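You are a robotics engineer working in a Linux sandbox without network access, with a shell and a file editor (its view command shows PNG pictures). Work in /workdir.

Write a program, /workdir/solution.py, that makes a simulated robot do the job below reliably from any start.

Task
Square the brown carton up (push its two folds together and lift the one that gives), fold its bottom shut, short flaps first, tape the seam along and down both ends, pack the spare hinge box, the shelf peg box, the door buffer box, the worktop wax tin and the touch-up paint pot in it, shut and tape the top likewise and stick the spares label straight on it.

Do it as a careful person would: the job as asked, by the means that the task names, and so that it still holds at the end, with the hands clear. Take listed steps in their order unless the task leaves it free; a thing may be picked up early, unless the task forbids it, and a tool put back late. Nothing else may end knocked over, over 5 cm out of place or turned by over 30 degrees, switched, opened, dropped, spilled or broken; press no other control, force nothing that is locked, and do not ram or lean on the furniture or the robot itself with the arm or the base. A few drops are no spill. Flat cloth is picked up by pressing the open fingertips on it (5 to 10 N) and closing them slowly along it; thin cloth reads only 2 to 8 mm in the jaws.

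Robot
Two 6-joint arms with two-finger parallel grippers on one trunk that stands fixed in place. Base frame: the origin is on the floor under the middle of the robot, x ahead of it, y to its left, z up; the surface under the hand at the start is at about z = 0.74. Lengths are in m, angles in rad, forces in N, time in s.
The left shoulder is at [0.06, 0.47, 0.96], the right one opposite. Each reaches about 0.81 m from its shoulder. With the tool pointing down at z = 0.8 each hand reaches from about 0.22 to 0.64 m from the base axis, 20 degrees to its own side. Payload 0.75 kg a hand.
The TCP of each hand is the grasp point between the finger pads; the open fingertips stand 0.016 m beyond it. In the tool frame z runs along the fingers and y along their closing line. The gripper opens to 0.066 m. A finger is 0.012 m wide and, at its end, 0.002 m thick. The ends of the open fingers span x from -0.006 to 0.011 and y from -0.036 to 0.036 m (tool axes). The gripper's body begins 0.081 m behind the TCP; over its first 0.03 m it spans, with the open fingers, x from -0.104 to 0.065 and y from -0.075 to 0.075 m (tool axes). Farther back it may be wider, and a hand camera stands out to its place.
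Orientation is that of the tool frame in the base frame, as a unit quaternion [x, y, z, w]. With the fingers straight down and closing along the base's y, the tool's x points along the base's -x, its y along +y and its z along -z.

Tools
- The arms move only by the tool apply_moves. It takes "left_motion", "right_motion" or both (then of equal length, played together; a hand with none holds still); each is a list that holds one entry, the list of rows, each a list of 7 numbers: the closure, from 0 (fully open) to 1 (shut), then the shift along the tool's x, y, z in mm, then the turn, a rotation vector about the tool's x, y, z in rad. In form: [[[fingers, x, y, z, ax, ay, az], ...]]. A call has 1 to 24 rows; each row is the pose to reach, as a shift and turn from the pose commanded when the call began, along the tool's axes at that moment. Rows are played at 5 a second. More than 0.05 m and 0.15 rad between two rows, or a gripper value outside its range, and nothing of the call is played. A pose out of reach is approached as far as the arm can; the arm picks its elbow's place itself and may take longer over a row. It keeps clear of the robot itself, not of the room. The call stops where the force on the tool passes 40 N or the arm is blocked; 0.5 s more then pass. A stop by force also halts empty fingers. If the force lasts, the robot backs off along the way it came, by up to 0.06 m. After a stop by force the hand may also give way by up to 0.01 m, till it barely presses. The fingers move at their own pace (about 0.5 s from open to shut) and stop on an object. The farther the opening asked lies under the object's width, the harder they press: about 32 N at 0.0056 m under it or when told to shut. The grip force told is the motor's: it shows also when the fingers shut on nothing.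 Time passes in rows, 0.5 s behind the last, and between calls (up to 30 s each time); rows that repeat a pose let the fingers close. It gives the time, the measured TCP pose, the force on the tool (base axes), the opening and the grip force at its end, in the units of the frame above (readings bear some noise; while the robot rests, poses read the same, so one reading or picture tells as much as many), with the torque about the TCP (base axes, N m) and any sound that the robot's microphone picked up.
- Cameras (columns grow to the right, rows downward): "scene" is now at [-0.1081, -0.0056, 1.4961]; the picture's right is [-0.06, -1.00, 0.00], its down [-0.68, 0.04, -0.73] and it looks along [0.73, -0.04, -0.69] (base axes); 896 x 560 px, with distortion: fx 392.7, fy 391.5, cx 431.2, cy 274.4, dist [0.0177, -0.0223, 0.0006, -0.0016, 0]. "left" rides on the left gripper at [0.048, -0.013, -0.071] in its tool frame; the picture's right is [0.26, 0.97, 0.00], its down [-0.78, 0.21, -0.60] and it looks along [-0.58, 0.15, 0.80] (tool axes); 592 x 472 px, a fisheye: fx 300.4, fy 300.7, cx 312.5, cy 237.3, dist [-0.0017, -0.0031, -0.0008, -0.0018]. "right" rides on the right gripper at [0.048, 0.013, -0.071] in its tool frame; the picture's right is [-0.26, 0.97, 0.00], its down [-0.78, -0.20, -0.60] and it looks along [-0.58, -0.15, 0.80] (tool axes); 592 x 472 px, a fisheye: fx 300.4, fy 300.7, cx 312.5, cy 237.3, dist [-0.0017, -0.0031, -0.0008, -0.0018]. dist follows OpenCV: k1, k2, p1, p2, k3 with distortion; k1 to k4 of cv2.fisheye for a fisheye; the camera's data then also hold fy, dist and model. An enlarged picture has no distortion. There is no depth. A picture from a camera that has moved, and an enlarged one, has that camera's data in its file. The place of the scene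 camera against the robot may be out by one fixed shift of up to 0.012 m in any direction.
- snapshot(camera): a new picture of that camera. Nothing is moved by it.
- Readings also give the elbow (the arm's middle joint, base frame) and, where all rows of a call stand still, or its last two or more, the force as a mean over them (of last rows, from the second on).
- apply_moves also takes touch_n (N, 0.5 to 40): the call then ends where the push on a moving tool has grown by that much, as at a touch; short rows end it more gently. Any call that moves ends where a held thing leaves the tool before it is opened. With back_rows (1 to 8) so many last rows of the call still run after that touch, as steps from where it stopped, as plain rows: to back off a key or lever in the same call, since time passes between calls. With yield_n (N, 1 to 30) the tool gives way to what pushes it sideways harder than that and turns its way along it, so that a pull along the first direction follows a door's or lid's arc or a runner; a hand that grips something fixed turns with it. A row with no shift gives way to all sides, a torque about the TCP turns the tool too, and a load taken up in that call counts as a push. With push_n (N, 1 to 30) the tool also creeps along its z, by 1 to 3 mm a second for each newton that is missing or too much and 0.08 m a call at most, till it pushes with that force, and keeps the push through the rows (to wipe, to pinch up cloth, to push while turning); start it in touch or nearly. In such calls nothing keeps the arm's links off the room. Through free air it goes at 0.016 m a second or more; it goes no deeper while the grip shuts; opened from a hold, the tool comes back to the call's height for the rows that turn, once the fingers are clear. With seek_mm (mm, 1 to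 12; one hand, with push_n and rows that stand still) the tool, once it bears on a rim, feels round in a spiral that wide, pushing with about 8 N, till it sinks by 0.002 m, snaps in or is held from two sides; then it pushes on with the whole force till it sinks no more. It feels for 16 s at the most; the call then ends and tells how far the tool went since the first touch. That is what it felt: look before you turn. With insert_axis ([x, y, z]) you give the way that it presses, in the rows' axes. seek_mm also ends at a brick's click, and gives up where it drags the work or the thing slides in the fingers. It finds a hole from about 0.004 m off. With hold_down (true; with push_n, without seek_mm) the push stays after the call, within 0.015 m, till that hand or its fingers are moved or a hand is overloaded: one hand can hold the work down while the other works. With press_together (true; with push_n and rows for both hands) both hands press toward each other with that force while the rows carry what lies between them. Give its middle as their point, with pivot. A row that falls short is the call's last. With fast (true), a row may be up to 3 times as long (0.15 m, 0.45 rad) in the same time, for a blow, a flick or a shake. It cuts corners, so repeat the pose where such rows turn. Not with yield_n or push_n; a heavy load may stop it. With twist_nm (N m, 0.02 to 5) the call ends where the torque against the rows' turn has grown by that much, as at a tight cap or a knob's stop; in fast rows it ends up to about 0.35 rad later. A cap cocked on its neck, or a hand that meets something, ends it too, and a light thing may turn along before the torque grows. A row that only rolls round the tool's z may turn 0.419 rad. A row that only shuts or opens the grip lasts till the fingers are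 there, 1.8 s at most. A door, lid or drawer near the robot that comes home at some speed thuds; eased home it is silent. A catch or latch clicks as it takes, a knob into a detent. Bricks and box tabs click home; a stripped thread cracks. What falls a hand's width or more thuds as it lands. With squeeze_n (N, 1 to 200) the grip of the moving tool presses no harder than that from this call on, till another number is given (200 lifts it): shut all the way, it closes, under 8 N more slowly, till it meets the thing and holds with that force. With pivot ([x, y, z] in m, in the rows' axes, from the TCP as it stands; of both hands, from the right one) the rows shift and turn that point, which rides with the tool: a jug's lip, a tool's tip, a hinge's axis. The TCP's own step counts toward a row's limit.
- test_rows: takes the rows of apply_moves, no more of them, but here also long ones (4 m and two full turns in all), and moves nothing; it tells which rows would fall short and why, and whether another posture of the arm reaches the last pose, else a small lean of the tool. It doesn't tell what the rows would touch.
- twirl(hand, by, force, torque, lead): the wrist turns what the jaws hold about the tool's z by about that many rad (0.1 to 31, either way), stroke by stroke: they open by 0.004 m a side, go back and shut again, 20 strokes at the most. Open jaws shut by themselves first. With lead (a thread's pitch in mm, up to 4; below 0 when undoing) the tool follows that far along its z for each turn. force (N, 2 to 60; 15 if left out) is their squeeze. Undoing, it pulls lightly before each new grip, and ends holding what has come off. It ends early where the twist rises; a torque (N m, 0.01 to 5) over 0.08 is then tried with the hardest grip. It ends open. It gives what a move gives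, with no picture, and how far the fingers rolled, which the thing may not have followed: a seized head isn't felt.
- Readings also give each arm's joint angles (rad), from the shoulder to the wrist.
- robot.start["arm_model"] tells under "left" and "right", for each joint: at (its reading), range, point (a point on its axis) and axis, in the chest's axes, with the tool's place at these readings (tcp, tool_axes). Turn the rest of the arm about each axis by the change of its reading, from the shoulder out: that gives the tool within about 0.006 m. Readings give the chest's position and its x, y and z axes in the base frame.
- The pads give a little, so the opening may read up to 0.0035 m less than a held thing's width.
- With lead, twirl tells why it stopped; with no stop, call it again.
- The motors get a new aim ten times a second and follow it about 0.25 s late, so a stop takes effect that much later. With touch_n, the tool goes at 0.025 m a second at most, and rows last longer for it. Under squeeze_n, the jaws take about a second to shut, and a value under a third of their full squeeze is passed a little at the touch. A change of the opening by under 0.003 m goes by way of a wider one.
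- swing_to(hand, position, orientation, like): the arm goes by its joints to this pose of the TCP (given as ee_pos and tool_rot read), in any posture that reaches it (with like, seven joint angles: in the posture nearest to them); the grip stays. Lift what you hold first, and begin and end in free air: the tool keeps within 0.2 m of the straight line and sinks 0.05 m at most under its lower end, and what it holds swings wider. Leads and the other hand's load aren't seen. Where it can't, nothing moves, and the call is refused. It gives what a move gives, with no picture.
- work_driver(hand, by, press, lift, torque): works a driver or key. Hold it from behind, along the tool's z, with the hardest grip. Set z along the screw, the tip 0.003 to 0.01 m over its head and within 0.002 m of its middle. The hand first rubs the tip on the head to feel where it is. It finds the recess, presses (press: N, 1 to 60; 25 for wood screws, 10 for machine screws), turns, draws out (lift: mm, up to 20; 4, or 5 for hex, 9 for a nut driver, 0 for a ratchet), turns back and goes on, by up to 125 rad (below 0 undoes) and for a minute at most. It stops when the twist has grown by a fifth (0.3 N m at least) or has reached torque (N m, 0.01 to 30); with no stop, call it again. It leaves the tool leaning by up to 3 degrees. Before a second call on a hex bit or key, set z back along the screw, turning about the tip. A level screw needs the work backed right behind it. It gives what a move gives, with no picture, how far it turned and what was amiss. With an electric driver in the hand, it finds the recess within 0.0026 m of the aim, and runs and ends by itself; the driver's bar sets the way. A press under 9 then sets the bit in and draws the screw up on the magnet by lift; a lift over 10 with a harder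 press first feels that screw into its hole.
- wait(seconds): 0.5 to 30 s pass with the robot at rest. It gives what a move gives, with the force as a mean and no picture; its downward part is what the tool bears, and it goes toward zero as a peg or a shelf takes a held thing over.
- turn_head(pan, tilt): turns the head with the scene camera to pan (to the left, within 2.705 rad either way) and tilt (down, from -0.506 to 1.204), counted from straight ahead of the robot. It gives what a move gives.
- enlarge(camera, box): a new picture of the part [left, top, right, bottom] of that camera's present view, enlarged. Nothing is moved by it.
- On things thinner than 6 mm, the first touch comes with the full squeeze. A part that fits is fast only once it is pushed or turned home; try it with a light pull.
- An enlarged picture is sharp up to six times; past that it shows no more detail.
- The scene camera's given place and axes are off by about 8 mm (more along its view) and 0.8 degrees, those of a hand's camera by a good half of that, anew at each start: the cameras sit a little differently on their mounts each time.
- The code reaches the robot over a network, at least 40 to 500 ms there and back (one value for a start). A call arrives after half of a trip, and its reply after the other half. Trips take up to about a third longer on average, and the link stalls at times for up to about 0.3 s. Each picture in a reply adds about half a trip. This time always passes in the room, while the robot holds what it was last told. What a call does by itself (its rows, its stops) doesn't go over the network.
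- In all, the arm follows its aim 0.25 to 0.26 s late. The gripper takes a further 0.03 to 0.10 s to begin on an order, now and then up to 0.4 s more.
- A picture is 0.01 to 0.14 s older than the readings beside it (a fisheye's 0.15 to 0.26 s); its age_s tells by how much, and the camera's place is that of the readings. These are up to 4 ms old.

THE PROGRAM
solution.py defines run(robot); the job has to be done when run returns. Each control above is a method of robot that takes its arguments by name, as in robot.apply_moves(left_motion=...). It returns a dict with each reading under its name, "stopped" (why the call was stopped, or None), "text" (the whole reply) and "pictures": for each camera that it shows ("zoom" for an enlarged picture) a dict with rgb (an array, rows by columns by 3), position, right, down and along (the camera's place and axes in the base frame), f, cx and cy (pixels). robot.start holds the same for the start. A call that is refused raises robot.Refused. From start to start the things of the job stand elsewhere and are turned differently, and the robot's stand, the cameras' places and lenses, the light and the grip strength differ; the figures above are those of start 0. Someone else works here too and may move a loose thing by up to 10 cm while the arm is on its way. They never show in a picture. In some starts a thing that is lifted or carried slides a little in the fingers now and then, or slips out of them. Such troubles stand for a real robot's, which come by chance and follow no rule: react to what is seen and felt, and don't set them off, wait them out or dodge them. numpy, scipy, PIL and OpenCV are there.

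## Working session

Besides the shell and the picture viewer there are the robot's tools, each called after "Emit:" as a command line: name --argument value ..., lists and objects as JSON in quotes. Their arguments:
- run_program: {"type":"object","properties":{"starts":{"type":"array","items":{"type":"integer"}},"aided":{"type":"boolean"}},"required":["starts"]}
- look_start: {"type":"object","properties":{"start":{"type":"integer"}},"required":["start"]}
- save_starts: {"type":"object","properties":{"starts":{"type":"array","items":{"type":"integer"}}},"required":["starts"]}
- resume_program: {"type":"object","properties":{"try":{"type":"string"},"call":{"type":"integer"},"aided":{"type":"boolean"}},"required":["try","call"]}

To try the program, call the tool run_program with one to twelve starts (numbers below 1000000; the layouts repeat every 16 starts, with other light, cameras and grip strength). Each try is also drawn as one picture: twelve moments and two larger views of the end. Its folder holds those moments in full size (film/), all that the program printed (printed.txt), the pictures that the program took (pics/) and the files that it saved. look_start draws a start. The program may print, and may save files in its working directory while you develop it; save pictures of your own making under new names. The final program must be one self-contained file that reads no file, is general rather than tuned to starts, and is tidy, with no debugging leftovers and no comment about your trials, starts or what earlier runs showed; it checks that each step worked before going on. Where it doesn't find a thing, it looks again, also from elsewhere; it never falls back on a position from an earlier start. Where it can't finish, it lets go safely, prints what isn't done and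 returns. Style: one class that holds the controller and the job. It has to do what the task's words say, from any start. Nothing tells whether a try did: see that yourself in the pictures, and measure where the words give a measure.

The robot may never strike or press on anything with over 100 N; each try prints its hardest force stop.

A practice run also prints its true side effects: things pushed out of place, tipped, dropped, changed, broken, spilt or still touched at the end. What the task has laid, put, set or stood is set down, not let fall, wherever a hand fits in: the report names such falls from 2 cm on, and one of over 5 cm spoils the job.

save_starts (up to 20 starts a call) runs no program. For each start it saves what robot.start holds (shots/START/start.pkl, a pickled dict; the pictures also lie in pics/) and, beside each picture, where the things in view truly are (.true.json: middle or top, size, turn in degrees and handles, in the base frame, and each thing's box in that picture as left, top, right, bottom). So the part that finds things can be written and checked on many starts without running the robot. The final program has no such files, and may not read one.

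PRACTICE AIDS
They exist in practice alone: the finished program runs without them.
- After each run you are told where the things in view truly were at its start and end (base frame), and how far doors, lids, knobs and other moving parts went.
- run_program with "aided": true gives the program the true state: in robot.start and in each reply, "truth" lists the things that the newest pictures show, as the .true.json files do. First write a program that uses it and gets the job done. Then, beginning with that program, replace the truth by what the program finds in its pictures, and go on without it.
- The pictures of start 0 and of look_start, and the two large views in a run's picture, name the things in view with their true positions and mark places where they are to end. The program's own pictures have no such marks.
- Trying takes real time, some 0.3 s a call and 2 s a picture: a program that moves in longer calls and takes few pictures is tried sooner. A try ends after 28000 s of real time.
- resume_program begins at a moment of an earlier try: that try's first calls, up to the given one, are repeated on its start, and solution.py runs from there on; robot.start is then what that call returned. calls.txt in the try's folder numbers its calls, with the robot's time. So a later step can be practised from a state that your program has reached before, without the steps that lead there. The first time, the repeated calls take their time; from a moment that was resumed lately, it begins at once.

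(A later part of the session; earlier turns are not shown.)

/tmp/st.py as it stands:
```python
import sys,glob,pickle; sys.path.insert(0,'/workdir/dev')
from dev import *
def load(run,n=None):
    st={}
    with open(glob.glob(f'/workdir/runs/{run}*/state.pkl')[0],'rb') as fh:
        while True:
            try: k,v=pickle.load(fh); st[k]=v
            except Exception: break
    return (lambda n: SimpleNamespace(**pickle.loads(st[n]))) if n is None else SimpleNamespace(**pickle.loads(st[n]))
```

```bash
cd /workdir; cat src/00_head.py src/30_motion.py
```

```text
"""Squares, shuts, tapes, packs and labels a folding carton with two arms."""
import re
from contextlib import suppress
from functools import partial
from itertools import groupby, product
from types import SimpleNamespace

import cv2
import numpy as np
from scipy import ndimage
from scipy.optimize import least_squares
from scipy.spatial.transform import Rotation

X, Y, Z = np.eye(3)
HANDS = ("left", "right")
rad = np.radians

# The arms: shoulders, links, joint ranges, and how far each joint trails its aim.
SHOULDER = {"left": np.array([0.06, 0.47, 0.96]), "right": np.array([0.06, -0.47, 0.96])}
UPPER, CRANK, FORE, HAND = np.hypot(0.3, 0.06), np.arctan2(0.06, 0.3), 0.3, 0.2
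Q_MIN = np.array([-3.054, -1.815, 0.035, -3.054, -1.832, -3.054])
Q_MAX = np.array([3.054, 1.221, 3.106, 3.054, 2.199, 3.054])
MIRROR = {"left": np.array([-1, 1, 1, -1, 1, -1]), "right": np.ones(6)}
FRICTION = np.array([0.005, 0.0098, 0.0088, 0.0036, 0.0032, 0.006])
GIVE = np.array([0.0095, 0.003, 0.0065, 0.012, 0.012, 0.04])
FARTHEST_LEAD = 0.057
FLANGE = np.array([[0.0, 0, 1], [0, 1, 0], [-1, 0, 0]])
TIP, JAW, TABLE = 0.016, 0.066, 0.74
FINGER = np.array([(x, y, 0.0155) for x in (-0.0012, 0.0084) for y in (0.0003, 0.0012)]
                  + [(x, y, -0.012) for x in (-0.0114, 0.0137) for y in (0.0028, 0.0135)])
WORK, WORK_YAW = np.array([0.41, -0.145, TABLE]), rad(47)
PAN, TILT = -0.22, 0.9
PARKS = {"left": [0.3, 0.5, 1.08], "right": [0.26, -0.66, 1.1]}

# The carton: half its inner length and width, and the hinges of its short and long flaps from its middle.
LENGTH, WIDTH, HINGE, FLAP, BOARD = 0.12, 0.085, (0.047, 0.0505), 0.085, 0.0037
FLAT, SPRUNG = rad(2), 52
INVERTED, UPRIGHT = TABLE + HINGE[1] + FLAP, TABLE + HINGE[1] + BOARD
FLAPS = ("far flap", "left flap", "near flap", "right flap")
FAR, LEFT, NEAR, RIGHT = range(4)

# Colours, by log(red / green), log(blue / green) and log(green), each less that of the table.
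COLOURS = {
    "blue": lambda u, v, w: (u < -0.45) & (v > 0.55),
    "bluish": lambda u, v, w: (u < -0.4) & (v > 0.4),
    "yellow": lambda u, v, w: (u < 0.13) & (v < -0.45),
    "red": lambda u, v, w: (u > 0.55) & (v > -0.12),
    "orange": lambda u, v, w: (u > 0.3) & (v < -0.4 * u) & (v > -1.75 * u),
    "green": lambda u, v, w: (u < -0.2) & (v < -0.65 * u) & (v < 0.25),
    "tape": lambda u, v, w: (v < -0.28) & (u > -0.2 * v) & (v < -1.6 * u),
    "shaded tape": lambda u, v, w: (u > 0.08) & (v < -0.15),
    "white": lambda u, v, w: (w > 0.1) & (v > 0.15) & (u > -0.33) & (u < 0),
    "dark": lambda u, v, w: (w < -0.5) & (v > 0.13) & (u < -0.03) & (u > -0.42),
}
COMPASS = np.array([np.cos(rad(np.arange(0, 360, 7.5))), np.sin(rad(np.arange(0, 360, 7.5)))])

# The goods: colour, size and whether they are round; then their places in the carton, out of the short flaps' way.
GOODS = {
    "spare hinge box": ("blue", np.array([0.078, 0.050, 0.034]), False),
    "shelf peg box": ("yellow", np.array([0.058, 0.040, 0.026]), False),
    "door buffer box": ("red", np.array([0.070, 0.036, 0.030]), False),
    "worktop wax tin": ("orange", np.array([0.052, 0.052, 0.027]), True),
    "touch-up paint pot": ("green", np.array([0.042, 0.042, 0.050]), True),
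}
BERTHS = dict(zip(GOODS, np.array([(0, -35, -3), (0, 45, -3), (0, -35, 31), (0, -33, 61), (0, 45, 23)]) / 1000))
# The tape gun, x from handle to roller and z along the roll's axis: its parts, and balls that enclose it.
HANDLE, ROLL, ROLLER = np.array([-0.088, -0.017, 0]), np.array([0.035, 0.0095, 0.001]), np.array([0.142, -0.0505, 0])
GUN_PARTS = {"tape gun": (ROLL, (0.052, 0.052, 0.028)), "gun's handle": (HANDLE, (0.064, 0.012, 0.016)),
             "gun's head": ((0.11, -0.035, 0), (0.045, 0.03, 0.028))}
GUN_PLATE = np.array([(x, y, -28) for x, y in ((140, -61.5), (95, -48.5), (-40.5, -33.5), (-40.5, 22), (65, 21.5), (147, -52.5))]) / 1000
GUN_GRIP, GUN_TAIL = np.array([-0.078, -0.017, -0.004]), np.array([-0.108, -0.017, 0])
GUN_BALLS = np.array([[0.02, 0, -0.004, 0.03], [0.036, 0.01, 0, 0.058], [0.142, -0.051, 0.012, 0.017],
                      [0.142, -0.051, -0.012, 0.017], [0.1, -0.03, 0, 0.03], [-0.14, -0.017, 0, 0.02]])
# The roller's way in mm from the middle of the carton's top, the gun's pitch and skew, and its push ahead and upward
# in N. The way runs inside the card because the gun gives in the jaws; the skew keeps its side plate off the far edge.
# Pressed on the near edge from above the roller would jam, so it meets that wall lower down and rolls back up.
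TAPE_OVER = [(175, 0, 50, 55, -10, 0, 0), (162, 0, 25, 58, -10, 0, 0)]
TAPE_IN = [(162, 0, -44, 66, -11, 0, 0), (123, 0, -44, 67, -11, -6, 0), (123, 0, -31, 65.5, -9.5, -6, 2)]
TAPE_UP = [(123, 0, -20, 64, -8, -6, 2), (124, 0, 5, 60, -3, -6, 2), (124, 0, 20, 56, 0, -3, 0), (114, 0, 22, 56, 0, 0, 0)]
TAPE_ON = [(114, 0, 22, 56, 0, 0, 0), (108, 0, 6, 56, 0, 0, -4), (80, 0, 4, 60, 0, 0, -8), (35, 0, 4, 62, 0, 0, -8)]
TAPE_OFF = [(-40, 1, 3, 54, 0, 0, -8), (-110, 3, 3, 45, 0, 0, -7), (-128, 4, 4, 35, 0, 0, -6), (-142, 5, 2, 30, 0, 0, 0),
            (-142, 5, -25, 28, 0, 0, 0), (-132, 5, -25, 25, 0, 1, 0), (-116, 5, -25, 24, 0, 5, 0), (-116, 5, -35, 24, 0, 5, 0),
            (-117, 5, 8, 24, 0, 5, 0), (-146, 5, 8, 31, 0, 0, 0), (-185, 5, 65, 54, 0, 0, 0)]
LABEL = np.array([0.114, 0.076, 0])
LEVEL_DOUBT = np.array([0.05, 0.05, 0, 0, 0, 1])


class Packer:
    """The controller and the job."""

    def __init__(self, robot):
        self.robot, self.now = robot, robot.start
        self.rng = np.random.default_rng(0)
        self.aim, self.q, self.lead, self.sent, self.closure, self.load = {}, {}, {}, {}, {}, {}
        self.push, self.nose = {}, {hand: TIP * Z for hand in HANDS}
        self.offset, self.camera_error = {hand: np.zeros(6) for hand in HANDS}, np.zeros(6)
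        self.scene = self.table_tones = self.gun = self.gun_home = self.label = None
        self.carton = SimpleNamespace(row=np.array([0.42, -0.2, rad(-85), FLAT]), height=None, upper=np.zeros(4), lower=np.zeros(4))
        self.sightings, self.touches, self.edge, self.left_edge = [], [], 0.24, 0.35
        self.goods, self.held, self.packed, self.heard, self.drift = {}, {}, [], "", 0.0
        self.doubted = np.zeros(3)
        self.things = {"trunk": (pose([-0.07, 0, 0.4]), np.array([0.257, 0.68, 0.435])),
                       "neck": (pose([-0.1, 0, 1.2]), np.array([0.08, 0.08, 0.4]))}
        for hand in HANDS:
            self.closure[hand] = 0.0
            self.settle(hand)
            self.sent[hand] = forward(hand, self.q[hand] - sag(hand, self.q[hand]))

    # ---- readings ----

    def call(self, name, **arguments):
        try:
            reply = getattr(self.robot, name)(**arguments)
        except self.robot.Refused as refusal:
            raise NoRoom(f"the robot refuses: {refusal}") from None
        if "left_ee_pos" in reply:
            self.now = reply
        self.heard += " ".join(re.findall(r"heard:.*", reply["text"]))
        return reply

    def at(self, hand):
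        return forward(hand, self.joints(hand))

    def joints(self, hand):
        return self.offset[hand] + MIRROR[hand] * np.delete(self.now[hand + "_joint angles"], 2)

    def gap(self, hand):
        return self.now[hand + "_finger_gap"]

    def lag(self, hand):
        return self.at(hand)[:3, 3] - self.aim[hand][:3, 3]

    def settle(self, hand):
        """Take the measured pose for the aim."""
        self.aim[hand], self.q[hand] = self.at(hand), self.joints(hand)
        self.lead[hand], self.push[hand] = np.zeros(6), np.zeros(3)

    def resync(self, hand):
        """In free air the tool should stand at its aim; what it lacks is put down to the record of the command."""
        self.q[hand] = self.joints(hand)
        self.sent[hand] = self.command(hand, self.q[hand], np.zeros(3))

    def true_up(self, hand):
        for _ in range(2):
            if steps(self.at(hand), self.aim[hand], 0.004, 0.04) > 1:
                aim = self.aim[hand]
                self.resync(hand)
                self.go(hand, aim, step=0.02, turn=0.08)

    # ---- moves ----

    def command(self, hand, q, force):
        """What to send for a posture, aiming off for friction, weight and the force to be given."""
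        self.lead[hand] = np.clip(self.lead[hand] + 4 * (q - self.q[hand]), -FRICTION, FRICTION)
        self.q[hand], self.aim[hand], self.push[hand] = q, forward(hand, q), force
        torque = levers(hand, q, put(self.aim[hand], self.nose[hand])) @ force
        if hand in self.load:
            weight, balls = self.load[hand]
            torque += weight * levers(hand, q, put(self.aim[hand], balls[0, :3]))[:, 2]
        return forward(hand, q - self.offset[hand] + self.lead[hand] - sag(hand, q) + GIVE * torque)

    def play(self, tracks, **options):
        """Send each hand through its postures and forces, one a row."""
        poses = {hand: [self.sent[hand]] for hand in tracks}
        for row in zip(*tracks.values()):
            goals = {hand: self.command(hand, *entry) for hand, entry in zip(tracks, row)}
            n = max(steps(poses[hand][-1], T, 0.048, 0.145) for hand, T in goals.items())
            for hand, T in goals.items():
                poses[hand] += [between(poses[hand][-1], T, i / n) for i in range(1, n + 1)]
        done, lacking = 0, np.zeros(2)
        while done < len(poses[hand]) - 1:
            for hand, sent in poses.items():
                rows = inverse(sent[done]) @ np.array(sent[done + 1:done + 25])
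                options[hand + "_motion"] = [np.c_[np.full(len(rows), self.closure[hand]), 1000 * rows[:, :3, 3],
                                                   Rotation.from_matrix(rows[:, :3, :3]).as_rotvec()].tolist()]
            reply = self.call("apply_moves", **options)
            short = np.array(re.findall(r"row (\d+):[^:]*short by ([0-9.]+) m and ([0-9.]+) rad", reply["text"]), float).reshape(-1, 3)
            done += int(short[:, 0].min(initial=len(rows)))
            lacking += short[:, 1:].sum(axis=0)
            self.sent.update({hand: sent[done] for hand, sent in poses.items()})
            self.check_move(reply, tracks, (lacking > [0.02, 0.12]).any())

    def check_move(self, reply, hands, short=False):
        """A stop leaves both hands commanded to where they are; after a mere slip the idle one takes up its hold again."""
        why = reply["stopped"] or short and "out of reach"
        if not why:
            return
        for hand in HANDS if reply["stopped"] else hands:
            self.sent[hand] = pose(reply[hand + "_ee_pos"], Rotation.from_quat(reply[hand + "_tool_rot"]).as_matrix())
        for hand in hands:
            self.settle(hand)
        if "left the tool" not in why:
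            raise Trouble("a move fell short: " + why)
        for hand in set(HANDS) - set(hands):
            self.play({hand: [(self.q[hand], self.push[hand])]})
        raise Slip("something has slipped out of the jaws")

    def swing(self, hand, rows):
        """Go to the last of some postures joint by joint, as is best where the wrist is nearly straight."""
        before, (q, force) = self.q[hand], rows[-1]
        T = self.command(hand, q, force)
        try:
            reply = self.call("swing_to", hand=hand, position=T[:3, 3].tolist(), like=np.insert(MIRROR[hand] * q, 2, 0).tolist(),
                              orientation=Rotation.from_matrix(T[:3, :3]).as_quat().tolist())
        except NoRoom:
            self.q[hand] = before
            return self.play({hand: rows})
        self.sent[hand] = T
        self.check_move(reply, [hand])

    def move(self, paths, step=0.03, turn=0.1, rest=0, push=None, **options):
        """Straight moves through the poses given for each hand, the hands in step.

        push gives, for a hand, the force that it is to bear on the work with: one for all poses or one for each.
        """
        paths = {h: [p] if isinstance(p, np.ndarray) else list(p) for h, p in paths.items()}
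        forces = {h: np.broadcast_to((push or {}).get(h, 0.0), (len(p), 3)) for h, p in paths.items()}
        tracks, last = {h: [(self.q[h], self.push[h])] for h in paths}, dict(self.aim)
        for k, leg in enumerate(zip(*paths.values())):
            n = max(max(steps(last[h], T, step, turn), int(np.linalg.norm(forces[h][k] - tracks[h][-1][1]) / 3))
                    for h, T in zip(paths, leg))
            for hand, T in zip(paths, leg):
                before = tracks[hand][-1][1]
                for t in np.arange(1, n + 1) / n:
                    q = nearest_posture(hand, between(last[hand], T, t), tracks[hand][-1][0])
                    if q is None or (q < Q_MIN).any() or (q > Q_MAX).any():
                        raise Trouble(f"the {hand} hand cannot reach {T[:3, 3].round(2)}")
                    tracks[hand].append((q, before + t * (forces[hand][k] - before)))
                last[hand] = T
        self.play({h: t[1:] + t[-1:] * rest for h, t in tracks.items()}, **options)

    def go(self, hand, path, push=0.0, **options):
        self.move({hand: path}, push={hand: push}, **options)

    def by(self, hand, offset, **options):
        self.go(hand, shift(self.aim[hand], offset), **options)

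    def grip(self, closure, *hands, **options):
        self.closure.update({hand: float(closure) for hand in hands})
        self.play({hand: [(self.q[hand], self.push[hand])] * 3 for hand in hands}, **options)

    def regrip(self, hand, gap, T, push=0.0):
        """Change the opening on the way to a pose; card that slides out of the jaws meanwhile is no mishap."""
        self.closure[hand] = 1 - gap / JAW
        for _ in range(3):
            with suppress(Slip):
                return self.go(hand, T, push, step=0.003, rest=2)

    def bear(self, hand, force, reach=0.02):
        """Push with a force on what the fingers meet within reach of their aim."""
        way, gone, more = unit(force), 0.0, 0.0
        for _ in range(6):
            self.by(hand, more * way, push=force, step=0.004)
            more = self.lag(hand) @ way
            gone += more
            if abs(more) < 0.002:
                return
            if abs(gone) > reach:
                break
        raise Trouble(f"the {hand} hand does not meet the carton where it should")

    def balls(self, hand, closure=None):
        balls = hand_balls(self.closure[hand] if closure is None else closure)
        return np.vstack([balls, self.load[hand][1]]) if hand in self.load else balls

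    def clearances(self, hand, track, closure=None, without=()):
        """For each posture, how far the arm and its load stay from each thing in the room."""
        points, radii = arm_balls(hand, np.atleast_2d(track), self.balls(hand, closure))
        gaps = [points[..., 2] - TABLE + 0.03 * ("table" in without) * (np.arange(len(radii)) < 8)]
        gaps += [box_distance(*box, points) for name, box in self.things.items() if name not in without]
        gaps.append(np.linalg.norm(points - SHOULDER[hand], axis=-1) - 0.064)
        other = HANDS[hand == "left"]
        if other not in without:
            others, their_radii = arm_balls(other, self.q[other][None], self.balls(other))
            gaps.append((np.linalg.norm(points[:, :, None] - others[0], axis=-1) - their_radii).min(axis=-1))
        return (np.array(gaps) - radii).min(axis=-1).T

    def route(self, hand, goal):
        """Corners of a free way to a posture: low and level with a load, else straight, else by growing a tree from each end."""
        start = self.q[hand]
        need = np.minimum(self.clearances(hand, [start, goal]).min(axis=0) - 0.002, 0.03)

        def free(a, b, least=-1.0):
            track = np.linspace(a, b, int(np.abs(b - a).max() / 0.03) + 2)
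            blocked = (self.clearances(hand, track) < np.maximum(need, least)).any(axis=1)
            return (True, b) if not blocked.any() else (False, track[max(blocked.argmax() - 2, 0)])

        ends = [(forward(hand, q), q) for q in (start, goal)]
        for z in max(T[2, 3] for T, _ in ends) + np.arange(0, 0.16 * (hand in self.held), 0.025):
            a, b = (nearest_posture(hand, shift(T, (z - T[2, 3]) * Z), q) for T, q in ends)
            if all(q is not None and leeway(q) > 0.02 for q in (a, b)) and free(a, b, 0.012)[0] and free(start, a)[0] and free(b, goal)[0]:
                return [start, a, b, goal]
        if free(start, goal)[0]:
            return [start, goal]
        low = np.maximum(np.minimum(start, goal) - 0.7, Q_MIN + 0.1)
        high = np.minimum(np.maximum(start, goal) + 0.7, Q_MAX - 0.1)
        low[2] = max(low[2], 0.5)
        trees = [[[start]], [[goal]]]
        for count in range(1500):
            target, tips = self.rng.uniform(low, high), {}
            for side in (count % 2, 1 - count % 2):
                branch = min(trees[side], key=lambda way: np.linalg.norm(way[-1] - target))
                joined, target = free(branch[-1], target)
                tips[side] = branch + [target]
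                trees[side].append(tips[side])
            if joined:
                way = tips[0] + tips[1][::-1]
                way = np.vstack([np.linspace(a, b, 4, endpoint=False) for a, b in zip(way, way[1:])] + [goal])
                corners = [0]
                while corners[-1] < len(way) - 1:
                    i = corners[-1]
                    corners.append(next((j for j in range(len(way) - 1, i, -1) if free(way[i], way[j])[0]), i + 1))
                return way[corners]
        raise Trouble(f"no free way for the {hand} hand")

    def travel(self, hand, path):
        """Go round everything to the first pose of path, in a posture that can follow the rest."""
        path = [path] if isinstance(path, np.ndarray) else path
        tracks = [follow(hand, path, q) for q in postures(hand, path[0])]
        tracks = [t for t in tracks if t[0] > 0]
        if not tracks:
            raise Trouble(f"the {hand} hand cannot reach {path[0][:3, 3].round(2)}")
        for _ in range(5):
            goal = max(tracks, key=lambda t: min(t[0], 0.3) - 0.02 * np.abs(t[1][0] - self.q[hand]).sum())[1][0]
            if self.pass_through(hand, self.route(hand, goal)):
                return self.true_up(hand)
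        raise Trouble(f"the {hand} wrist keeps turning the other way")

    def pass_through(self, hand, corners):
        """Follow a route from posture to posture, and tell whether the wrist has kept to it."""
        track = []
        for leg, (a, b) in enumerate(zip(corners, corners[1:]), 1):
            n = int(np.abs(b - a).max() / 0.12) + 1
            while True:
                poses = [forward(hand, q) for q in np.linspace(a, b, n + 1)]
                if all(steps(A, B, 0.036, 0.115) == 1 for A, B in zip(poses, poses[1:])):
                    break
                n += 1 + n // 8
            track += [(leg * (abs(q[4]) < 0.24), q) for q in np.linspace(a, b, n + 1)[1:]]
        track[-2:] = [(0, q) for _, q in track[-2:]]
        for straight, part in groupby(track, lambda entry: entry[0]):
            rows = [(q, np.zeros(3)) for _, q in part]
            if straight:
                self.swing(hand, rows)
            else:
                self.play({hand: rows})
            if np.abs(self.joints(hand) - self.q[hand]).max() > 0.5:
                self.resync(hand)
                return False
        return True

    def rate(self, hand, path, closure, without, near):
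        """How well an arm can follow a path: up to 1, and below 0 if it cannot."""
        room, track = best_track(hand, path)
        if room < 0.02:
            return -1.0
        gap = self.clearances(hand, track, closure, ("table", *without)).min()
        return min(room / 0.3, 1) / 3 + min(gap / near, 1) * 2 / 3 if gap > 0 else max(gap * 10, -0.9)

    def choose(self, hand, paths, closure=None, without=(), near=0.02):
        """Of many paths, listed from the most wanted on, the best that the arm can follow."""
        best, most = None, 0.0
        for i, path in enumerate(paths):
            cost = 0.1 * i / len(paths)
            if most > 1 - cost:
                break
            score = self.rate(hand, path, closure, without, near) - cost
            if score > most:
                best, most = path, score
        if best is None:
            raise NoRoom(f"the {hand} hand has no room for its work")
        return best

    def back_off(self, hand):
        """Draw a hand back and up from whatever it touches."""
        self.settle(hand)
        for offset in (0.03 * Z - 0.04 * self.aim[hand][:3, 2], 0.04 * Z, -0.04 * self.aim[hand][:3, 2]):
            if follow(hand, [self.aim[hand], shift(self.aim[hand], offset)], self.q[hand])[0] > 0:
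                return self.by(hand, offset, step=0.012)
```

```bash
cd /workdir; cat src/40_eyes.py src/90_job.py; cat dev/build.py dev/ed.py
```

```text
    # ---- looking ----

    def look(self, middle, half):
        """An enlarged view of what lies within half of a point."""
        correction = nudge(self.camera_error, WORK)
        whole = SimpleNamespace(**{**vars(self.scene), "eye": correction @ self.scene.eye})
        middle = np.asarray(middle, float)
        size = np.minimum(half * pixels_per_metre(whole, middle) * np.array([1, 0.8]), np.divide(whole.size, 2))
        centre = np.clip(project(whole, middle), size, whole.size - size)
        box = np.r_[centre - size, centre + size].round().astype(int).tolist()
        picture = self.call("enlarge", camera="scene", box=box)["pictures"]["zoom"]
        view = view_of(picture)
        view.eye, view.rgb, view.fields = correction @ view.eye, picture["rgb"], {}
        view.tones = tones(view.rgb) - self.table_tones
        solid = cv2.morphologyEx(coloured(view, "dark").astype(np.uint8), cv2.MORPH_OPEN, np.ones((9, 9)))
        view.hidden = cv2.dilate(solid, np.ones((9, 9))) > 0
        return view

    def park(self, *hands):
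        for hand in hands or HANDS:
            if np.linalg.norm(self.aim[hand][:3, 3] - PARKS[hand]) > 0.01:
                self.travel(hand, tool(PARKS[hand], -Z, Y))

    def face(self, pan):
        self.call("turn_head", pan=pan, tilt=TILT)
        picture = self.call("snapshot", camera="scene")["pictures"]["scene"]
        self.scene = view_of(picture)
        return picture["rgb"]

    def face_table(self):
        self.things["leaflet"] = (pose([0.85, -0.3, 0.9]), np.array([0.27, 0.4, 0.2]))
        self.things["unseen"] = (pose([0.5, 0, TABLE]), np.array([0.5, 1, 0.08]))
        self.park()
        spots = np.mgrid[0.35:0.55:0.01, -0.5:0.3:0.01, TABLE:1].reshape(3, -1).T
        self.table_tones = np.median(sample(tones(self.face(PAN)), project(self.scene, spots)), axis=0)

    def showing(self, hand, low, high, least_dip):
        """A free pose, between two heights, in which the camera sees both fingertips, if there is one."""
        side, eye = 1 if hand == "left" else -1, self.scene.eye[:3, 3]
        for _ in range(3000):
            x, y, z, dip, yaw, roll = self.rng.uniform([self.edge + 0.04, -0.15, low, least_dip, -120, -120],
                                                       [0.55, self.left_edge - 0.05 if side > 0 else 0.6, high, 90, 30, 120])
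            T = tip([x, side * y, z], dipped(heading(rad(side * yaw)), dip), heading(rad(side * yaw + 90)))
            T = resting(turned(T, T[:3, 2], rad(roll), T[:3, 3]), z)
            room, track = best_track(hand, [shift(T, 0.05 * Z), T])
            if room > 0.3 and np.linalg.norm(T[:3, 3] - SHOULDER[hand]) > 0.38 * (low == TABLE) and (self.clearances(hand, track, 0).min(axis=0)[1:] > 0.025).all():
                middles, radii = arm_balls(hand, track[-1:], hand_balls(0)[4:])
                rays = np.array([unit(end - eye) for end in finger_ends(T)])
                apart = np.linalg.norm(np.cross(middles[0, :, None] - eye, rays), axis=-1) - radii[:, None]
                if apart.min() > 0.012 and (middles[0, :, 2] - radii).min() > TABLE + 0.012:
                    return T

    def calibrate(self, count, touch):
        """Show the fingertips to the camera, in the air or on the table, and find its errors and those of the joints."""
        for k, hand in enumerate(HANDS):
            self.grip(0, hand)
            shown = sum(arm == k for arm, _ in self.touches) if touch else 0
            for _ in range(2 * count):
                T = self.showing(hand, *((TABLE, TABLE, 65) if touch else (0.85, 1.02, 15))) if shown < count else None
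                if T is None:
                    break
                self.travel(hand, [shift(T, 0.05 * Z), T] if touch else T)
                with suppress(Trouble):
                    if touch and self.touch_table(hand, T):
                        self.touches.append((k, self.joints(hand) - self.offset[hand]))
                view = self.look(T[:3, 3], 0.11)
                marks = finger_marks(view, self.at(hand), self.gap(hand))
                view = SimpleNamespace(eye=inverse(nudge(self.camera_error, WORK)) @ view.eye, f=view.f, centre=view.centre)
                self.sightings += [(k, self.joints(hand) - self.offset[hand], view, *mark) for mark in marks]
                if touch:
                    self.go(hand, shift(T, 0.05 * Z))
                shown += bool(marks)
            self.park(hand)
        errors, misfit = fit_errors(self.sightings, self.touches)
        if misfit > 0.002 or len(self.sightings) < 20:
            raise Trouble("the arms and the camera do not agree")
        self.camera_error = errors[12:]
        for hand, offset in zip(HANDS, errors.reshape(3, 6)):
            self.offset[hand], self.q[hand] = offset, self.q[hand] + offset - self.offset[hand]
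            self.aim[hand] = forward(hand, self.q[hand])

    def refine_calibration(self):
        self.calibrate(3, True)
        self.survey()

    def touch_table(self, hand, T):
        """Lower the fingertips in small steps till they meet the table."""
        self.go(hand, shift(T, 0.01 * Z), step=0.015)
        free = self.now[hand + "_ft_force"][2]
        for depth in (-0.005, 0, 0.004, 0.009, 0.014):
            self.go(hand, shift(T, -depth * Z), step=0.0025)
            if self.now[hand + "_ft_force"][2] > free + 10 or depth > 0 and self.lag(hand)[2] > 0.003:
                return True
        return False

    def survey(self):
        """Find everything on the table; what the carton now hides counts as standing where it was last seen."""
        self.park()
        if self.carton.height is None:
            self.find_furniture()
        finders = {name: partial(self.find_good, name) for name in GOODS if name not in self.packed}
        for name, find in {**finders, "label feeder": self.find_label, "tape gun": self.find_gun}.items():
            with suppress(Trouble if name in self.things or self.carton.height else ()):
                find()
        if min(self.bend(LEFT), self.bend(RIGHT)) > 40:
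            self.find_folded_carton()
        else:
            self.find_carton([150 if self.carton.height else 0] * 4)
        self.things.pop("unseen", None)

    def find_furniture(self):
        """The table's near and left edges, and the leaflet that stands at its back."""
        view = self.look([0.5, -0.1, TABLE], 0.7)
        spots = np.mgrid[0.2:0.42:0.002, -0.6:0.3:0.01, TABLE:1].transpose(1, 2, 3, 0)[:, :, 0]
        wood = (np.abs(sample(view.tones, project(view, spots))) < [0.12, 0.15, 0.2]).all(axis=-1)
        self.edge = np.median(spots[np.cumsum(wood - 0.5, axis=0).argmin(axis=0), 0, 0])
        spots = np.mgrid[0.36:0.75:0.01, 0.335:0.55:0.005, TABLE:1].transpose(1, 2, 3, 0)[:, :, 0]
        strips = np.median(sample(view.tones, project(view, spots)), axis=0)
        self.left_edge = spots[0, np.argmax(np.r_[np.abs(strips[3:] - strips[:-3]).max(axis=1), 1] > 0.06), 1] + 0.01
        feet = [sight(view, pixels, TABLE) for pixels in blobs(coloured(view, "white"), 3, 300)]
        feet = [p[(p[:, 0] > 0.4) & (p[:, 0] < 0.85) & (np.abs(p[:, 1] + 0.25) < 0.45)] for p in feet]
        feet = [p for p in feet if len(p) > 300 and np.ptp(p[:, 1]) > 0.22]
        if feet:
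            points = min(feet, key=lambda p: p[:, 0].min())
            depths = {yaw: points @ heading(yaw) for yaw in rad(np.arange(-40, 41))}
            yaw = max(depths, key=lambda yaw: (depths[yaw] < depths[yaw].min() + 0.015).sum())
            local = put(inverse(flat([0, 0, 0], yaw)), points[depths[yaw] < depths[yaw].min() + 0.02])
            middle = put(flat([0, 0, 0], yaw), [local[:, 0].min() + 0.1, (local[:, 1].min() + local[:, 1].max()) / 2, 0.87])
            self.things["leaflet"] = (flat(middle, yaw), np.array([0.1, np.ptp(local[:, 1]) / 2 + 0.005, 0.13]))

    def patches(self, colour, z, around=-0.12):
        """The places on the table, and off the leaflet, where a colour shows at some height."""
        view = self.look([0.48, around, TABLE], 0.66)
        places = [sight(view, pixels.mean(axis=0), z) for pixels in blobs(coloured(view, colour), 3, (0.012 * pixels_per_metre(view, WORK)) ** 2)]
        return [p for p in places if self.edge - 0.03 < p[0] < 0.8 and -0.9 < p[1] < 0.6 and box_distance(*self.things["leaflet"], p) > 0][:4]

    def search(self, name, colour, z, fit, half):
        """Look for a thing where it was last seen, then at each patch of its colour, then with the arms away and the head turned."""

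        def places():
            if name in self.things:
                yield self.things[name][0][:3, 3]
            yield from self.patches(colour, z)
            self.park()
            for pan, around in ((PAN + 0.5, 0.2), (PAN - 0.4, -0.45)):
                self.face(pan)
                yield from self.patches(colour, z, around)

        scene = self.scene
        try:
            for place in places():
                view = self.look(place, half)
                scale = pixels_per_metre(view, place)
                for join in (0.005, 0.03):
                    for pixels in blobs(coloured(view, colour), join * scale, (0.015 * scale) ** 2)[:3]:
                        found = fit(view, pixels, sight(view, pixels.mean(axis=0), z))
                        if found is not None:
                            return found
        finally:
            if self.scene is not scene:
                self.face(PAN)
        raise Trouble(f"the {name} is not to be seen")

    def check_place(self, name, colour, points, half):
        """See that nobody has moved a thing, unless it has been found again just where it was last in doubt."""
        middle = points.mean(axis=0)
        if np.linalg.norm(middle - self.doubted) > 0.004 and not still_there(self.look(middle, half), colour, points):
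            self.doubted = middle
            raise Trouble(f"the {name} has moved")

    def find_good(self, name):
        colour, size, is_round = GOODS[name]
        solid = drum(size[0], size[2]) if is_round else block(size)

        def fit(view, pixels, middle):
            whole, best, least = with_print(view, pixels, pixels_per_metre(view, middle)), None, 0.003
            banded = [(with_band(view, whole, middle), [0, 1, 2])] if is_round else []
            for seen, order in [(whole, [0, 1, 2]), *banded, (whole, [0, 2, 1]), (whole, [1, 2, 0])]:
                corners, upright = solid[:, order], is_round and order[2] == 2
                starts = [flat([*middle[:2], TABLE + size[order[2]] / 2], k * np.pi / 4) for k in range(1 if upright else 4)]
                T, misfit = fit_outline([(view, np.eye(4), seen, corners)], starts, LEVEL_DOUBT)
                if misfit < least:
                    best, least = SimpleNamespace(T=T, size=size[order], corners=corners, round=upright), misfit - 0.001
                if least < 0.0003:
                    break
            return best

        good = self.goods[name] = self.search(name, colour, TABLE + size[2] / 2, fit, 0.13)
        self.things[name] = (good.T, good.size / 2)
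        return good

    def find_label(self):
        """The label on its feeder; its x axis points into the feeder."""

        def fit(view, pixels, middle):
            starts = [flat(middle, yaw) for yaw in (-0.5, 0, 0.5)]
            T, misfit = fit_outline([(view, np.eye(4), pixels, block(LABEL))], starts, LEVEL_DOUBT)
            return flat(T[:3, 3], wrap(yaw_of(T), np.pi)) if misfit < 0.003 else None

        self.label = self.search("label feeder", "white", TABLE + 0.075, fit, 0.15)
        self.things["label feeder"] = (along(self.label, [0.0145, 0, -0.037]), np.array([0.0715, 0.06, 0.039]))

    def find_gun(self):
        def fit(view, _, middle):
            blue = blobs(coloured(view, "bluish"), 2, (0.025 * pixels_per_metre(view, middle)) ** 2)
            ahead = [middle - sight(view, part.mean(axis=0), middle[2]) for part in blue]
            fits = [fit_lying_gun(view, middle, np.arctan2(way[1], way[0]) - 0.1 * side, side)
                    for way in ahead if 0.075 < np.linalg.norm(way) < 0.22 for side in (1, -1)]
            G, fit = max(fits, key=lambda pair: pair[1], default=(None, 0))
            return G if fit > 0.2 else None

        self.gun = self.search("tape gun", "tape", TABLE + 0.029, fit, 0.24)
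        if self.gun_home is None:
            self.gun_home = self.gun
        self.note_gun()

    def note_gun(self):
        for name, (middle, half) in GUN_PARTS.items():
            self.things[name] = (along(self.gun, middle), np.array(half))

    # ---- the job ----

    def release(self, hand):
        """Put back what a hand still holds, and draw it back."""
        self.settle(hand)
        for _ in range(3):
            if hand in self.held and self.gap(hand) > 0.01:
                with suppress(Trouble):
                    self.by(hand, 0.03 * Z, step=0.012)
                with suppress(Trouble):
                    self.set_down(hand, self.held[hand].way_back)
        self.held.pop(hand, None)
        self.load.pop(hand, None)
        self.nose[hand] = TIP * Z
        with suppress(Trouble):
            self.grip(min(self.closure[hand], 0.6), hand)
        with suppress(Trouble):
            if np.linalg.norm(self.at(hand)[:3, 3] - PARKS[hand]) > 0.03:
                self.back_off(hand)

    def withdraw(self, *hands):
        for hand in hands or HANDS[::-1]:
            self.release(hand)
        self.park(*hands)

    def insist(self, step, remedy, tries=3):
        """Do a part of a step; after trouble, apply a remedy and try again."""
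        for _ in range(tries - 1):
            try:
                return step()
            except Trouble as trouble:
                print(f"Once more, because {trouble}.")
                remedy()
        return step()

    def attempt(self, step, *arguments, tries=4):
        """Do a step; after trouble, draw back, look at everything anew and try again."""
        for count in range(tries):
            try:
                if count:
                    self.survey()
                return step(*arguments)
            except Trouble as trouble:
                print(f"Drawing back, because {trouble}.")
                with suppress(Trouble):
                    self.withdraw()
                if count == tries - 1 or count and isinstance(trouble, NoRoom):
                    raise

    def get_ready(self):
        """Learn the errors of the arms and the camera, find everything and make room."""
        self.face_table()
        self.insist(partial(self.calibrate, 12, False), self.withdraw)
        self.insist(self.survey, self.withdraw)
        self.attempt(self.refine_calibration)
        self.clear_table()
        self.attempt(self.refine_calibration)

    def open_carton(self):
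        if self.carton.height is None:
            if self.carton.row[3] == FLAT:
                self.lay_ready()
            if self.carton.row[3] < rad(32):
                self.push_folds()
            self.stand_up()
        self.square()

    def shut_and_tape(self):
        self.slide(WORK, WORK_YAW, 0.025)
        self.square()
        self.shut_short_flaps()
        self.slide(*((WORK, WORK_YAW) if self.carton.height == INVERTED else (WORK + 0.015 * Y, WORK_YAW + rad(5))))
        self.shut_long_flaps()
        self.tape_seam()

    def stand_upright(self):
        self.slide((max(0.4, self.edge + 0.11), -0.19), rad(10))
        if self.carton.height == INVERTED:
            self.turn_over()
        self.spread_long_flaps()

    def label_carton(self):
        self.slide((0.42, -0.12), 0)
        if self.label_skew() is None:
            self.lay_label()
        for x in (0.06, 0.035, 0.01, 0.104):
            self.dab(self.on_label(x), True)
        skew = self.label_skew()
        if skew is None or skew > rad(8):
            raise Trouble("the label does not lie straight on the carton")

    def work(self):
        """Do the whole job, or tell what is left of it."""
        plan = [("squaring the carton up", self.open_carton), ("shutting and taping its bottom", self.shut_and_tape),
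                ("standing it upright", self.stand_upright), *[(f"packing the {name}", self.pack, name) for name in GOODS],
                ("shutting and taping its top", self.shut_and_tape), ("sticking the label on", self.label_carton)]
        try:
            self.get_ready()
            while plan:
                self.attempt(*plan[0][1:])
                del plan[0]
            print("The carton is packed, taped and labelled.")
        except Trouble as trouble:
            with suppress(Trouble):
                self.withdraw()
            print(f"Stopped because {trouble}. Not done: {', '.join(step[0] for step in plan)}.")


def run(robot):
    Packer(robot).work()
"""joins src/*.py into dev/job.py"""
import glob
s=''.join(open(f).read() for f in sorted(glob.glob('/workdir/src/*.py')))
open('/workdir/dev/job.py','w').write(s.rstrip()+'\n')
import re,sys
def sub(fn,a,b,cnt=1):
    p='/workdir/src/'+fn+'.py'; s=open(p).read()
    assert s.count(a)>=1,('missing',a[:60])
    assert cnt!=1 or s.count(a)==1,('many',a[:60])
    open(p,'w').write(s.replace(a,b))
def method(fn,name,new):
    p='/workdir/src/'+fn+'.py'; s=open(p).read()
    m=re.search(r'^(    |)def '+name+r'\(.*?(?=^\1def |^\1# ----|^class |\Z)',s,re.S|re.M); assert m,name
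    tail='' if m.end()==len(s) else '\n' if m.group(1) else '\n\n'
    open(p,'w').write(s[:m.start()]+(new.strip('\n')+'\n'+tail if new.strip() else '')+s[m.end():])
```

```bash
cd /workdir; cat src/50_goods.py; cat /tmp/g5.py; OMP_NUM_THREADS=1 python3 /tmp/g5.py 2>&1 | cut -c1-200 | head -70
```

```text
    # ---- the goods ----

    def grips(self, good, depth=0.022, leans=None):
        """Tool poses in the frame of a good that hold it across its short side, leaning ahead and aside."""
        leans = leans or [(lean, aside) for aside in (0, 14, -14) for lean in (0, 15, -15, 30, -30, 42, -42, 52, -52)]
        yaws = rad(np.arange(0, 360, 20)) if good.round else (0, np.pi)
        height = max(good.size[2] / 2 - depth, 0.007 - good.size[2] / 2)
        grips = []
        for (lean, aside), yaw in product(leans, yaws):
            end = height * Z + 0.007 * np.tan(rad(lean)) * heading(yaw)
            T = along(tip(end, dipped(heading(yaw), 90 - lean), heading(yaw + np.pi / 2)), [-0.003, 0, 0])
            grips.append(turned(T, heading(yaw), rad(aside), height * Z))
        return grips

    def way_to(self, hand, name, grips):
        """The way down to a good by the best of some grips, and the closure of the jaws for it."""
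        good = self.goods[name]
        opening = max(0, 1 - (good.size[1] + 0.018) / JAW)
        paths = [[shift(T, 0.045 * Z), T] for T in (good.T @ grip for grip in grips)]
        return self.choose(hand, paths, opening, (name, *HANDS), near=0.012), opening

    def pick(self, hand, name, grips):
        """Lift a good by the best of some grips; gives the grip."""
        good = self.goods[name]
        (above, T), opening = self.way_to(hand, name, grips)
        self.closure[hand] = opening
        self.travel(hand, [above, T])
        self.check_place(name, GOODS[name][0], put(good.T, good.corners), 0.1)
        for height in (good.size[2] / 2, 0):
            self.go(hand, shift(T, height * Z), step=0.008)
            if self.lag(hand)[2] > 0.011:
                raise Trouble(f"the fingers came down on the {name}")
        self.grip(1, hand)
        if abs(self.gap(hand) + 0.0015 - good.size[1]) > 0.006:
            self.grip(opening, hand)
            raise Trouble(f"the {name} is not in the jaws")
        grip = inverse(good.T) @ T
        del self.things[name]
        self.held[hand] = SimpleNamespace(name=name, way_back=[above, T], opening=opening)
        self.load[hand] = (0.8, np.array([[*inverse(grip)[:3, 3], np.linalg.norm(good.size[:2]) / 2]]))
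        self.go(hand, above, step=0.015)
        return grip

    def set_down(self, hand, path):
        """Bring what a hand holds along a path to rest, let go, and go back the same way."""
        self.travel(hand, path)
        if self.gap(hand) < 0.01:
            raise Slip(f"the {self.held[hand].name} has slipped out")
        self.go(hand, path[1:-1] + [shift(path[-1], 0.012 * Z)], step=0.015)
        self.go(hand, shift(path[-1], -0.002 * Z), step=0.004)
        del self.load[hand]
        self.nose[hand] = TIP * Z
        self.grip(self.held.pop(hand).opening, hand)
        self.go(hand, path[-2::-1], step=0.015)

    def free_spots(self, name, xs, ys):
        """Places on the table with room for a good and for fingers round it, the roomiest first."""
        spots = np.array([(x, y, TABLE + self.goods[name].size[2] / 2) for y in ys for x in xs if x > self.edge + 0.05])
        room = np.min([box_distance(*box, spots) for other, box in self.things.items() if other != name], axis=0)
        room = np.minimum(room, (self.left_edge - spots[:, 1]) / 2 + 0.028)
        order = np.argsort(-np.minimum(room, 0.085), kind="stable")
        return spots[order[room[order] > 0.05]][:12]

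    def shift_good(self, hand, name, goals, depth=0.022):
        """Carry a good to one of some poses on the table; from under a tilted one the fingers draw out lengthwise."""
        good = self.goods[name]
        grip = self.pick(hand, name, self.grips(good, depth))
        paths = [[shift(T @ grip, 0.045 * Z) if T[2, 2] > 0.99 else along(T @ grip, -0.05 * Z), T @ grip] for T in goals]
        balls = self.load.pop(hand)
        try:
            path = self.choose(hand, paths, self.held[hand].opening, near=0.012)
        finally:
            self.load[hand] = balls
        good.T = path[-1] @ inverse(grip)
        self.set_down(hand, path)
        self.things[name] = (good.T, good.size / 2)

    def right_good(self, name):
        """Find a good; one that has fallen on its side is first tilted till it tips on to its base."""
        for _ in range(3):
            good = self.find_good(name)
            if good.size[2] == GOODS[name][1][2]:
                return good
            lean, (x, y) = np.arctan2(*good.size[1:]) + rad(13), good.T[:2, 3]
            tilts = [nudge(np.array([0, 0, 0, side * lean, 0, 0])) for side in (1, -1)]
            rise = -put(tilts[0], good.corners)[:, 2].min() - good.size[2] / 2
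            hand, ys = ("left", np.arange(0.1, 0.47, 0.02)) if y > 0 else ("right", np.arange(-0.3, 0.06, 0.02))
            spots = self.free_spots(name, np.arange(0.3, 0.52, 0.02), sorted(ys, key=lambda other: abs(other - y)))
            self.shift_good(hand, name, [flat(spot + rise * Z, yaw) @ tilt for spot, yaw, tilt
                                         in product(spots[:5], rad(np.arange(0, 360, 30)), tilts)], 0.013)
            self.park(hand)
        raise Trouble(f"the {name} does not stay on its base")

    def free_good(self, name):
        """Draw a good away from its neighbours with a fingertip on its top."""
        good = self.find_good(name)
        middle, near = good.T[:3, 3], np.arange(-0.06, 0.061, 0.015)
        touches = [resting(tip(middle, dipped(heading(yaw), dip), roll * heading(yaw + np.pi / 2)), middle[2] + good.size[2] / 2, 0)
                   for dip, yaw, roll in product((75, 60, 45), rad([45, -45, 90, 0, -90]), (1, -1))]
        hand = "left" if middle[1] > 0.03 else "right"
        path = self.choose(hand, [[shift(T, 0.04 * Z), T, shift(T, spot - middle), shift(T, spot - middle + 0.04 * Z)]
                                  for spot in self.free_spots(name, middle[0] + near, middle[1] + near)[:4] for T in touches],
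                           1, (name,), near=0.008)
        self.closure[hand] = 1.0
        self.travel(hand, path)
        self.go(hand, [path[1], *path[1:], path[3]], step=0.006, push=np.outer([0, -5, -5, 0, 0], Z))
        self.park(hand)

    def clear_away(self, name):
        """Stand a good to the left of where the carton is worked on."""

        def places(xs, ys):
            return [flat(spot, yaw) for spot in self.free_spots(name, xs, ys) for yaw in rad(np.arange(0, 360, 45))]

        good = self.right_good(name)
        if good.T[1, 3] - good.size[0] / 2 > 0.1:
            return
        try:
            self.way_to("left", name, self.grips(good))
        except NoRoom:
            self.park("left")
            self.shift_good("right", name, places(np.arange(0.27, 0.44, 0.02), (0.04, 0.02, 0.06, 0, 0.08, -0.02)))
            self.park("right")
            self.find_good(name)
        self.shift_good("left", name, places(np.arange(0.28, 0.62, 0.02), np.arange(0.19, 0.47, 0.02)))

    def clear_table(self):
        """Clear all goods away, from the left on; one that is hemmed in waits for the others."""
        waiting = sorted((name for name in GOODS if name not in self.packed), key=lambda name: -self.goods[name].T[1, 3])
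        for turn in range(4):
            for name in list(waiting):
                with suppress(NoRoom):
                    if turn > 1:
                        self.free_good(name)
                    self.attempt(self.clear_away, name)
                    waiting.remove(name)
        self.park()
import sys; sys.path.insert(0,'/workdir/dev')
from st import *
import re
for run in (48,50,52,54,55,56,57,58,60,61,62,63):
    T=open(f'/workdir/runs/142_start{run}/log.txt').read(); L=load(f'142_start{run}'); o=f'{run}:'
    ns=[(int(n),'see') for n in re.findall(r'== see_gun  \[(\d+)\]',T)]+[(int(n),'end') for n in re.findall(r'T(\d+) -185,65',T)]+[(826,'bad')]*(run==55)
    for n,tag in sorted(ns):
        p=Dev.__new__(Dev); p.__dict__.update(vars(L(n))); p.now=p._now
        G=p.gun_truth(); h=p.held['right']; g=None if G is None else inverse(G)@p.at('right')
        d=lambda M:round(np.degrees(np.arcsin(-M[2,2])))
        if tag!='end': o+=f" | grasp {d(h.way_back[-1])} est {d(h.grip)}"
        if g is not None: o+=f" {tag} {d(g)} y{np.degrees(g[0,1]):.0f} {((g[:3,3]-GUN_GRIP)*1000).round().astype(int).tolist()}".replace(', ',',')
    print(o,'F',p.now['right_finger_force'])
48: | grasp 36 est 30 see 29 y-0 [0,1,-5] end 30 y-6 [0,0,-4] | grasp 36 est 29 see 29 y-0 [1,1,-5] end 29 y-5 [1,-1,-6] F 32.9
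50: | grasp 36 est 28 see 26 y-0 [4,3,-2] end 27 y-7 [1,2,0] | grasp 36 est 27 see 26 y-0 [2,3,-2] end 26 y-6 [-1,2,0] F 21.7
52: | grasp 36 est 27 see 26 y0 [5,4,-6] end 25 y-2 [2,5,0] F 31.4
54: | grasp 36 est 28 see 27 y0 [4,-1,-4] end 27 y-7 [-1,0,-6] | grasp 36 est 28 see 27 y0 [3,-1,-5] end 20 y-6 [-6,-1,-8] | grasp 36 est 28 see 28 y0 [2,-1,-5] end 28 y-6 [1,-1,-7] F 30.3
55: | grasp 63 est 30 see 29 y-0 [-3,2,-7] end 30 y-8 [-7,1,-3] | grasp 63 est 31 bad -6 y0 [-8,3,-12] | grasp 63 est 28 see 28 y-1 [-4,2,-6] end 25 y-6 [-7,2,-4] F 31.3
56: | grasp 36 est 29 see 28 y-0 [-1,1,-2] end 29 y-7 [-3,-1,-2] F 26.3
57: | grasp 36 est 28 see 27 y0 [-1,0,0] end 27 y-7 [-4,-2,-3] | grasp 36 est 29 see 27 y-0 [-1,-1,0] end 27 y-6 [-4,-3,-3] F 27.6
58: | grasp 36 est 29 see 28 y0 [-1,-1,-2] end 29 y-7 [-3,-2,-5] | grasp 36 est 27 see 26 y-1 [-3,-1,1] end 21 y-6 [-8,-2,-4] F 21.5
60: | grasp 56 est 31 see 30 y-0 [-3,-1,-4] end 32 y-6 [-5,-3,-10] F 29.8
61: | grasp 36 est 29 see 27 y-1 [-2,-1,-3] end 28 y-6 [-1,-2,-5] | grasp 36 est 27 see 28 y-0 [-1,-1,-4] end 29 y-7 [-1,-1,-5] F 29.8
62: | grasp 36 est 27 see 26 y0 [2,-3,0] end 24 y-6 [-4,-3,-4] F 33.4
63: | grasp 36 est 26 see 25 y0 [2,3,-3] end 13 y-6 [-9,1,-5] F 22.5
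```

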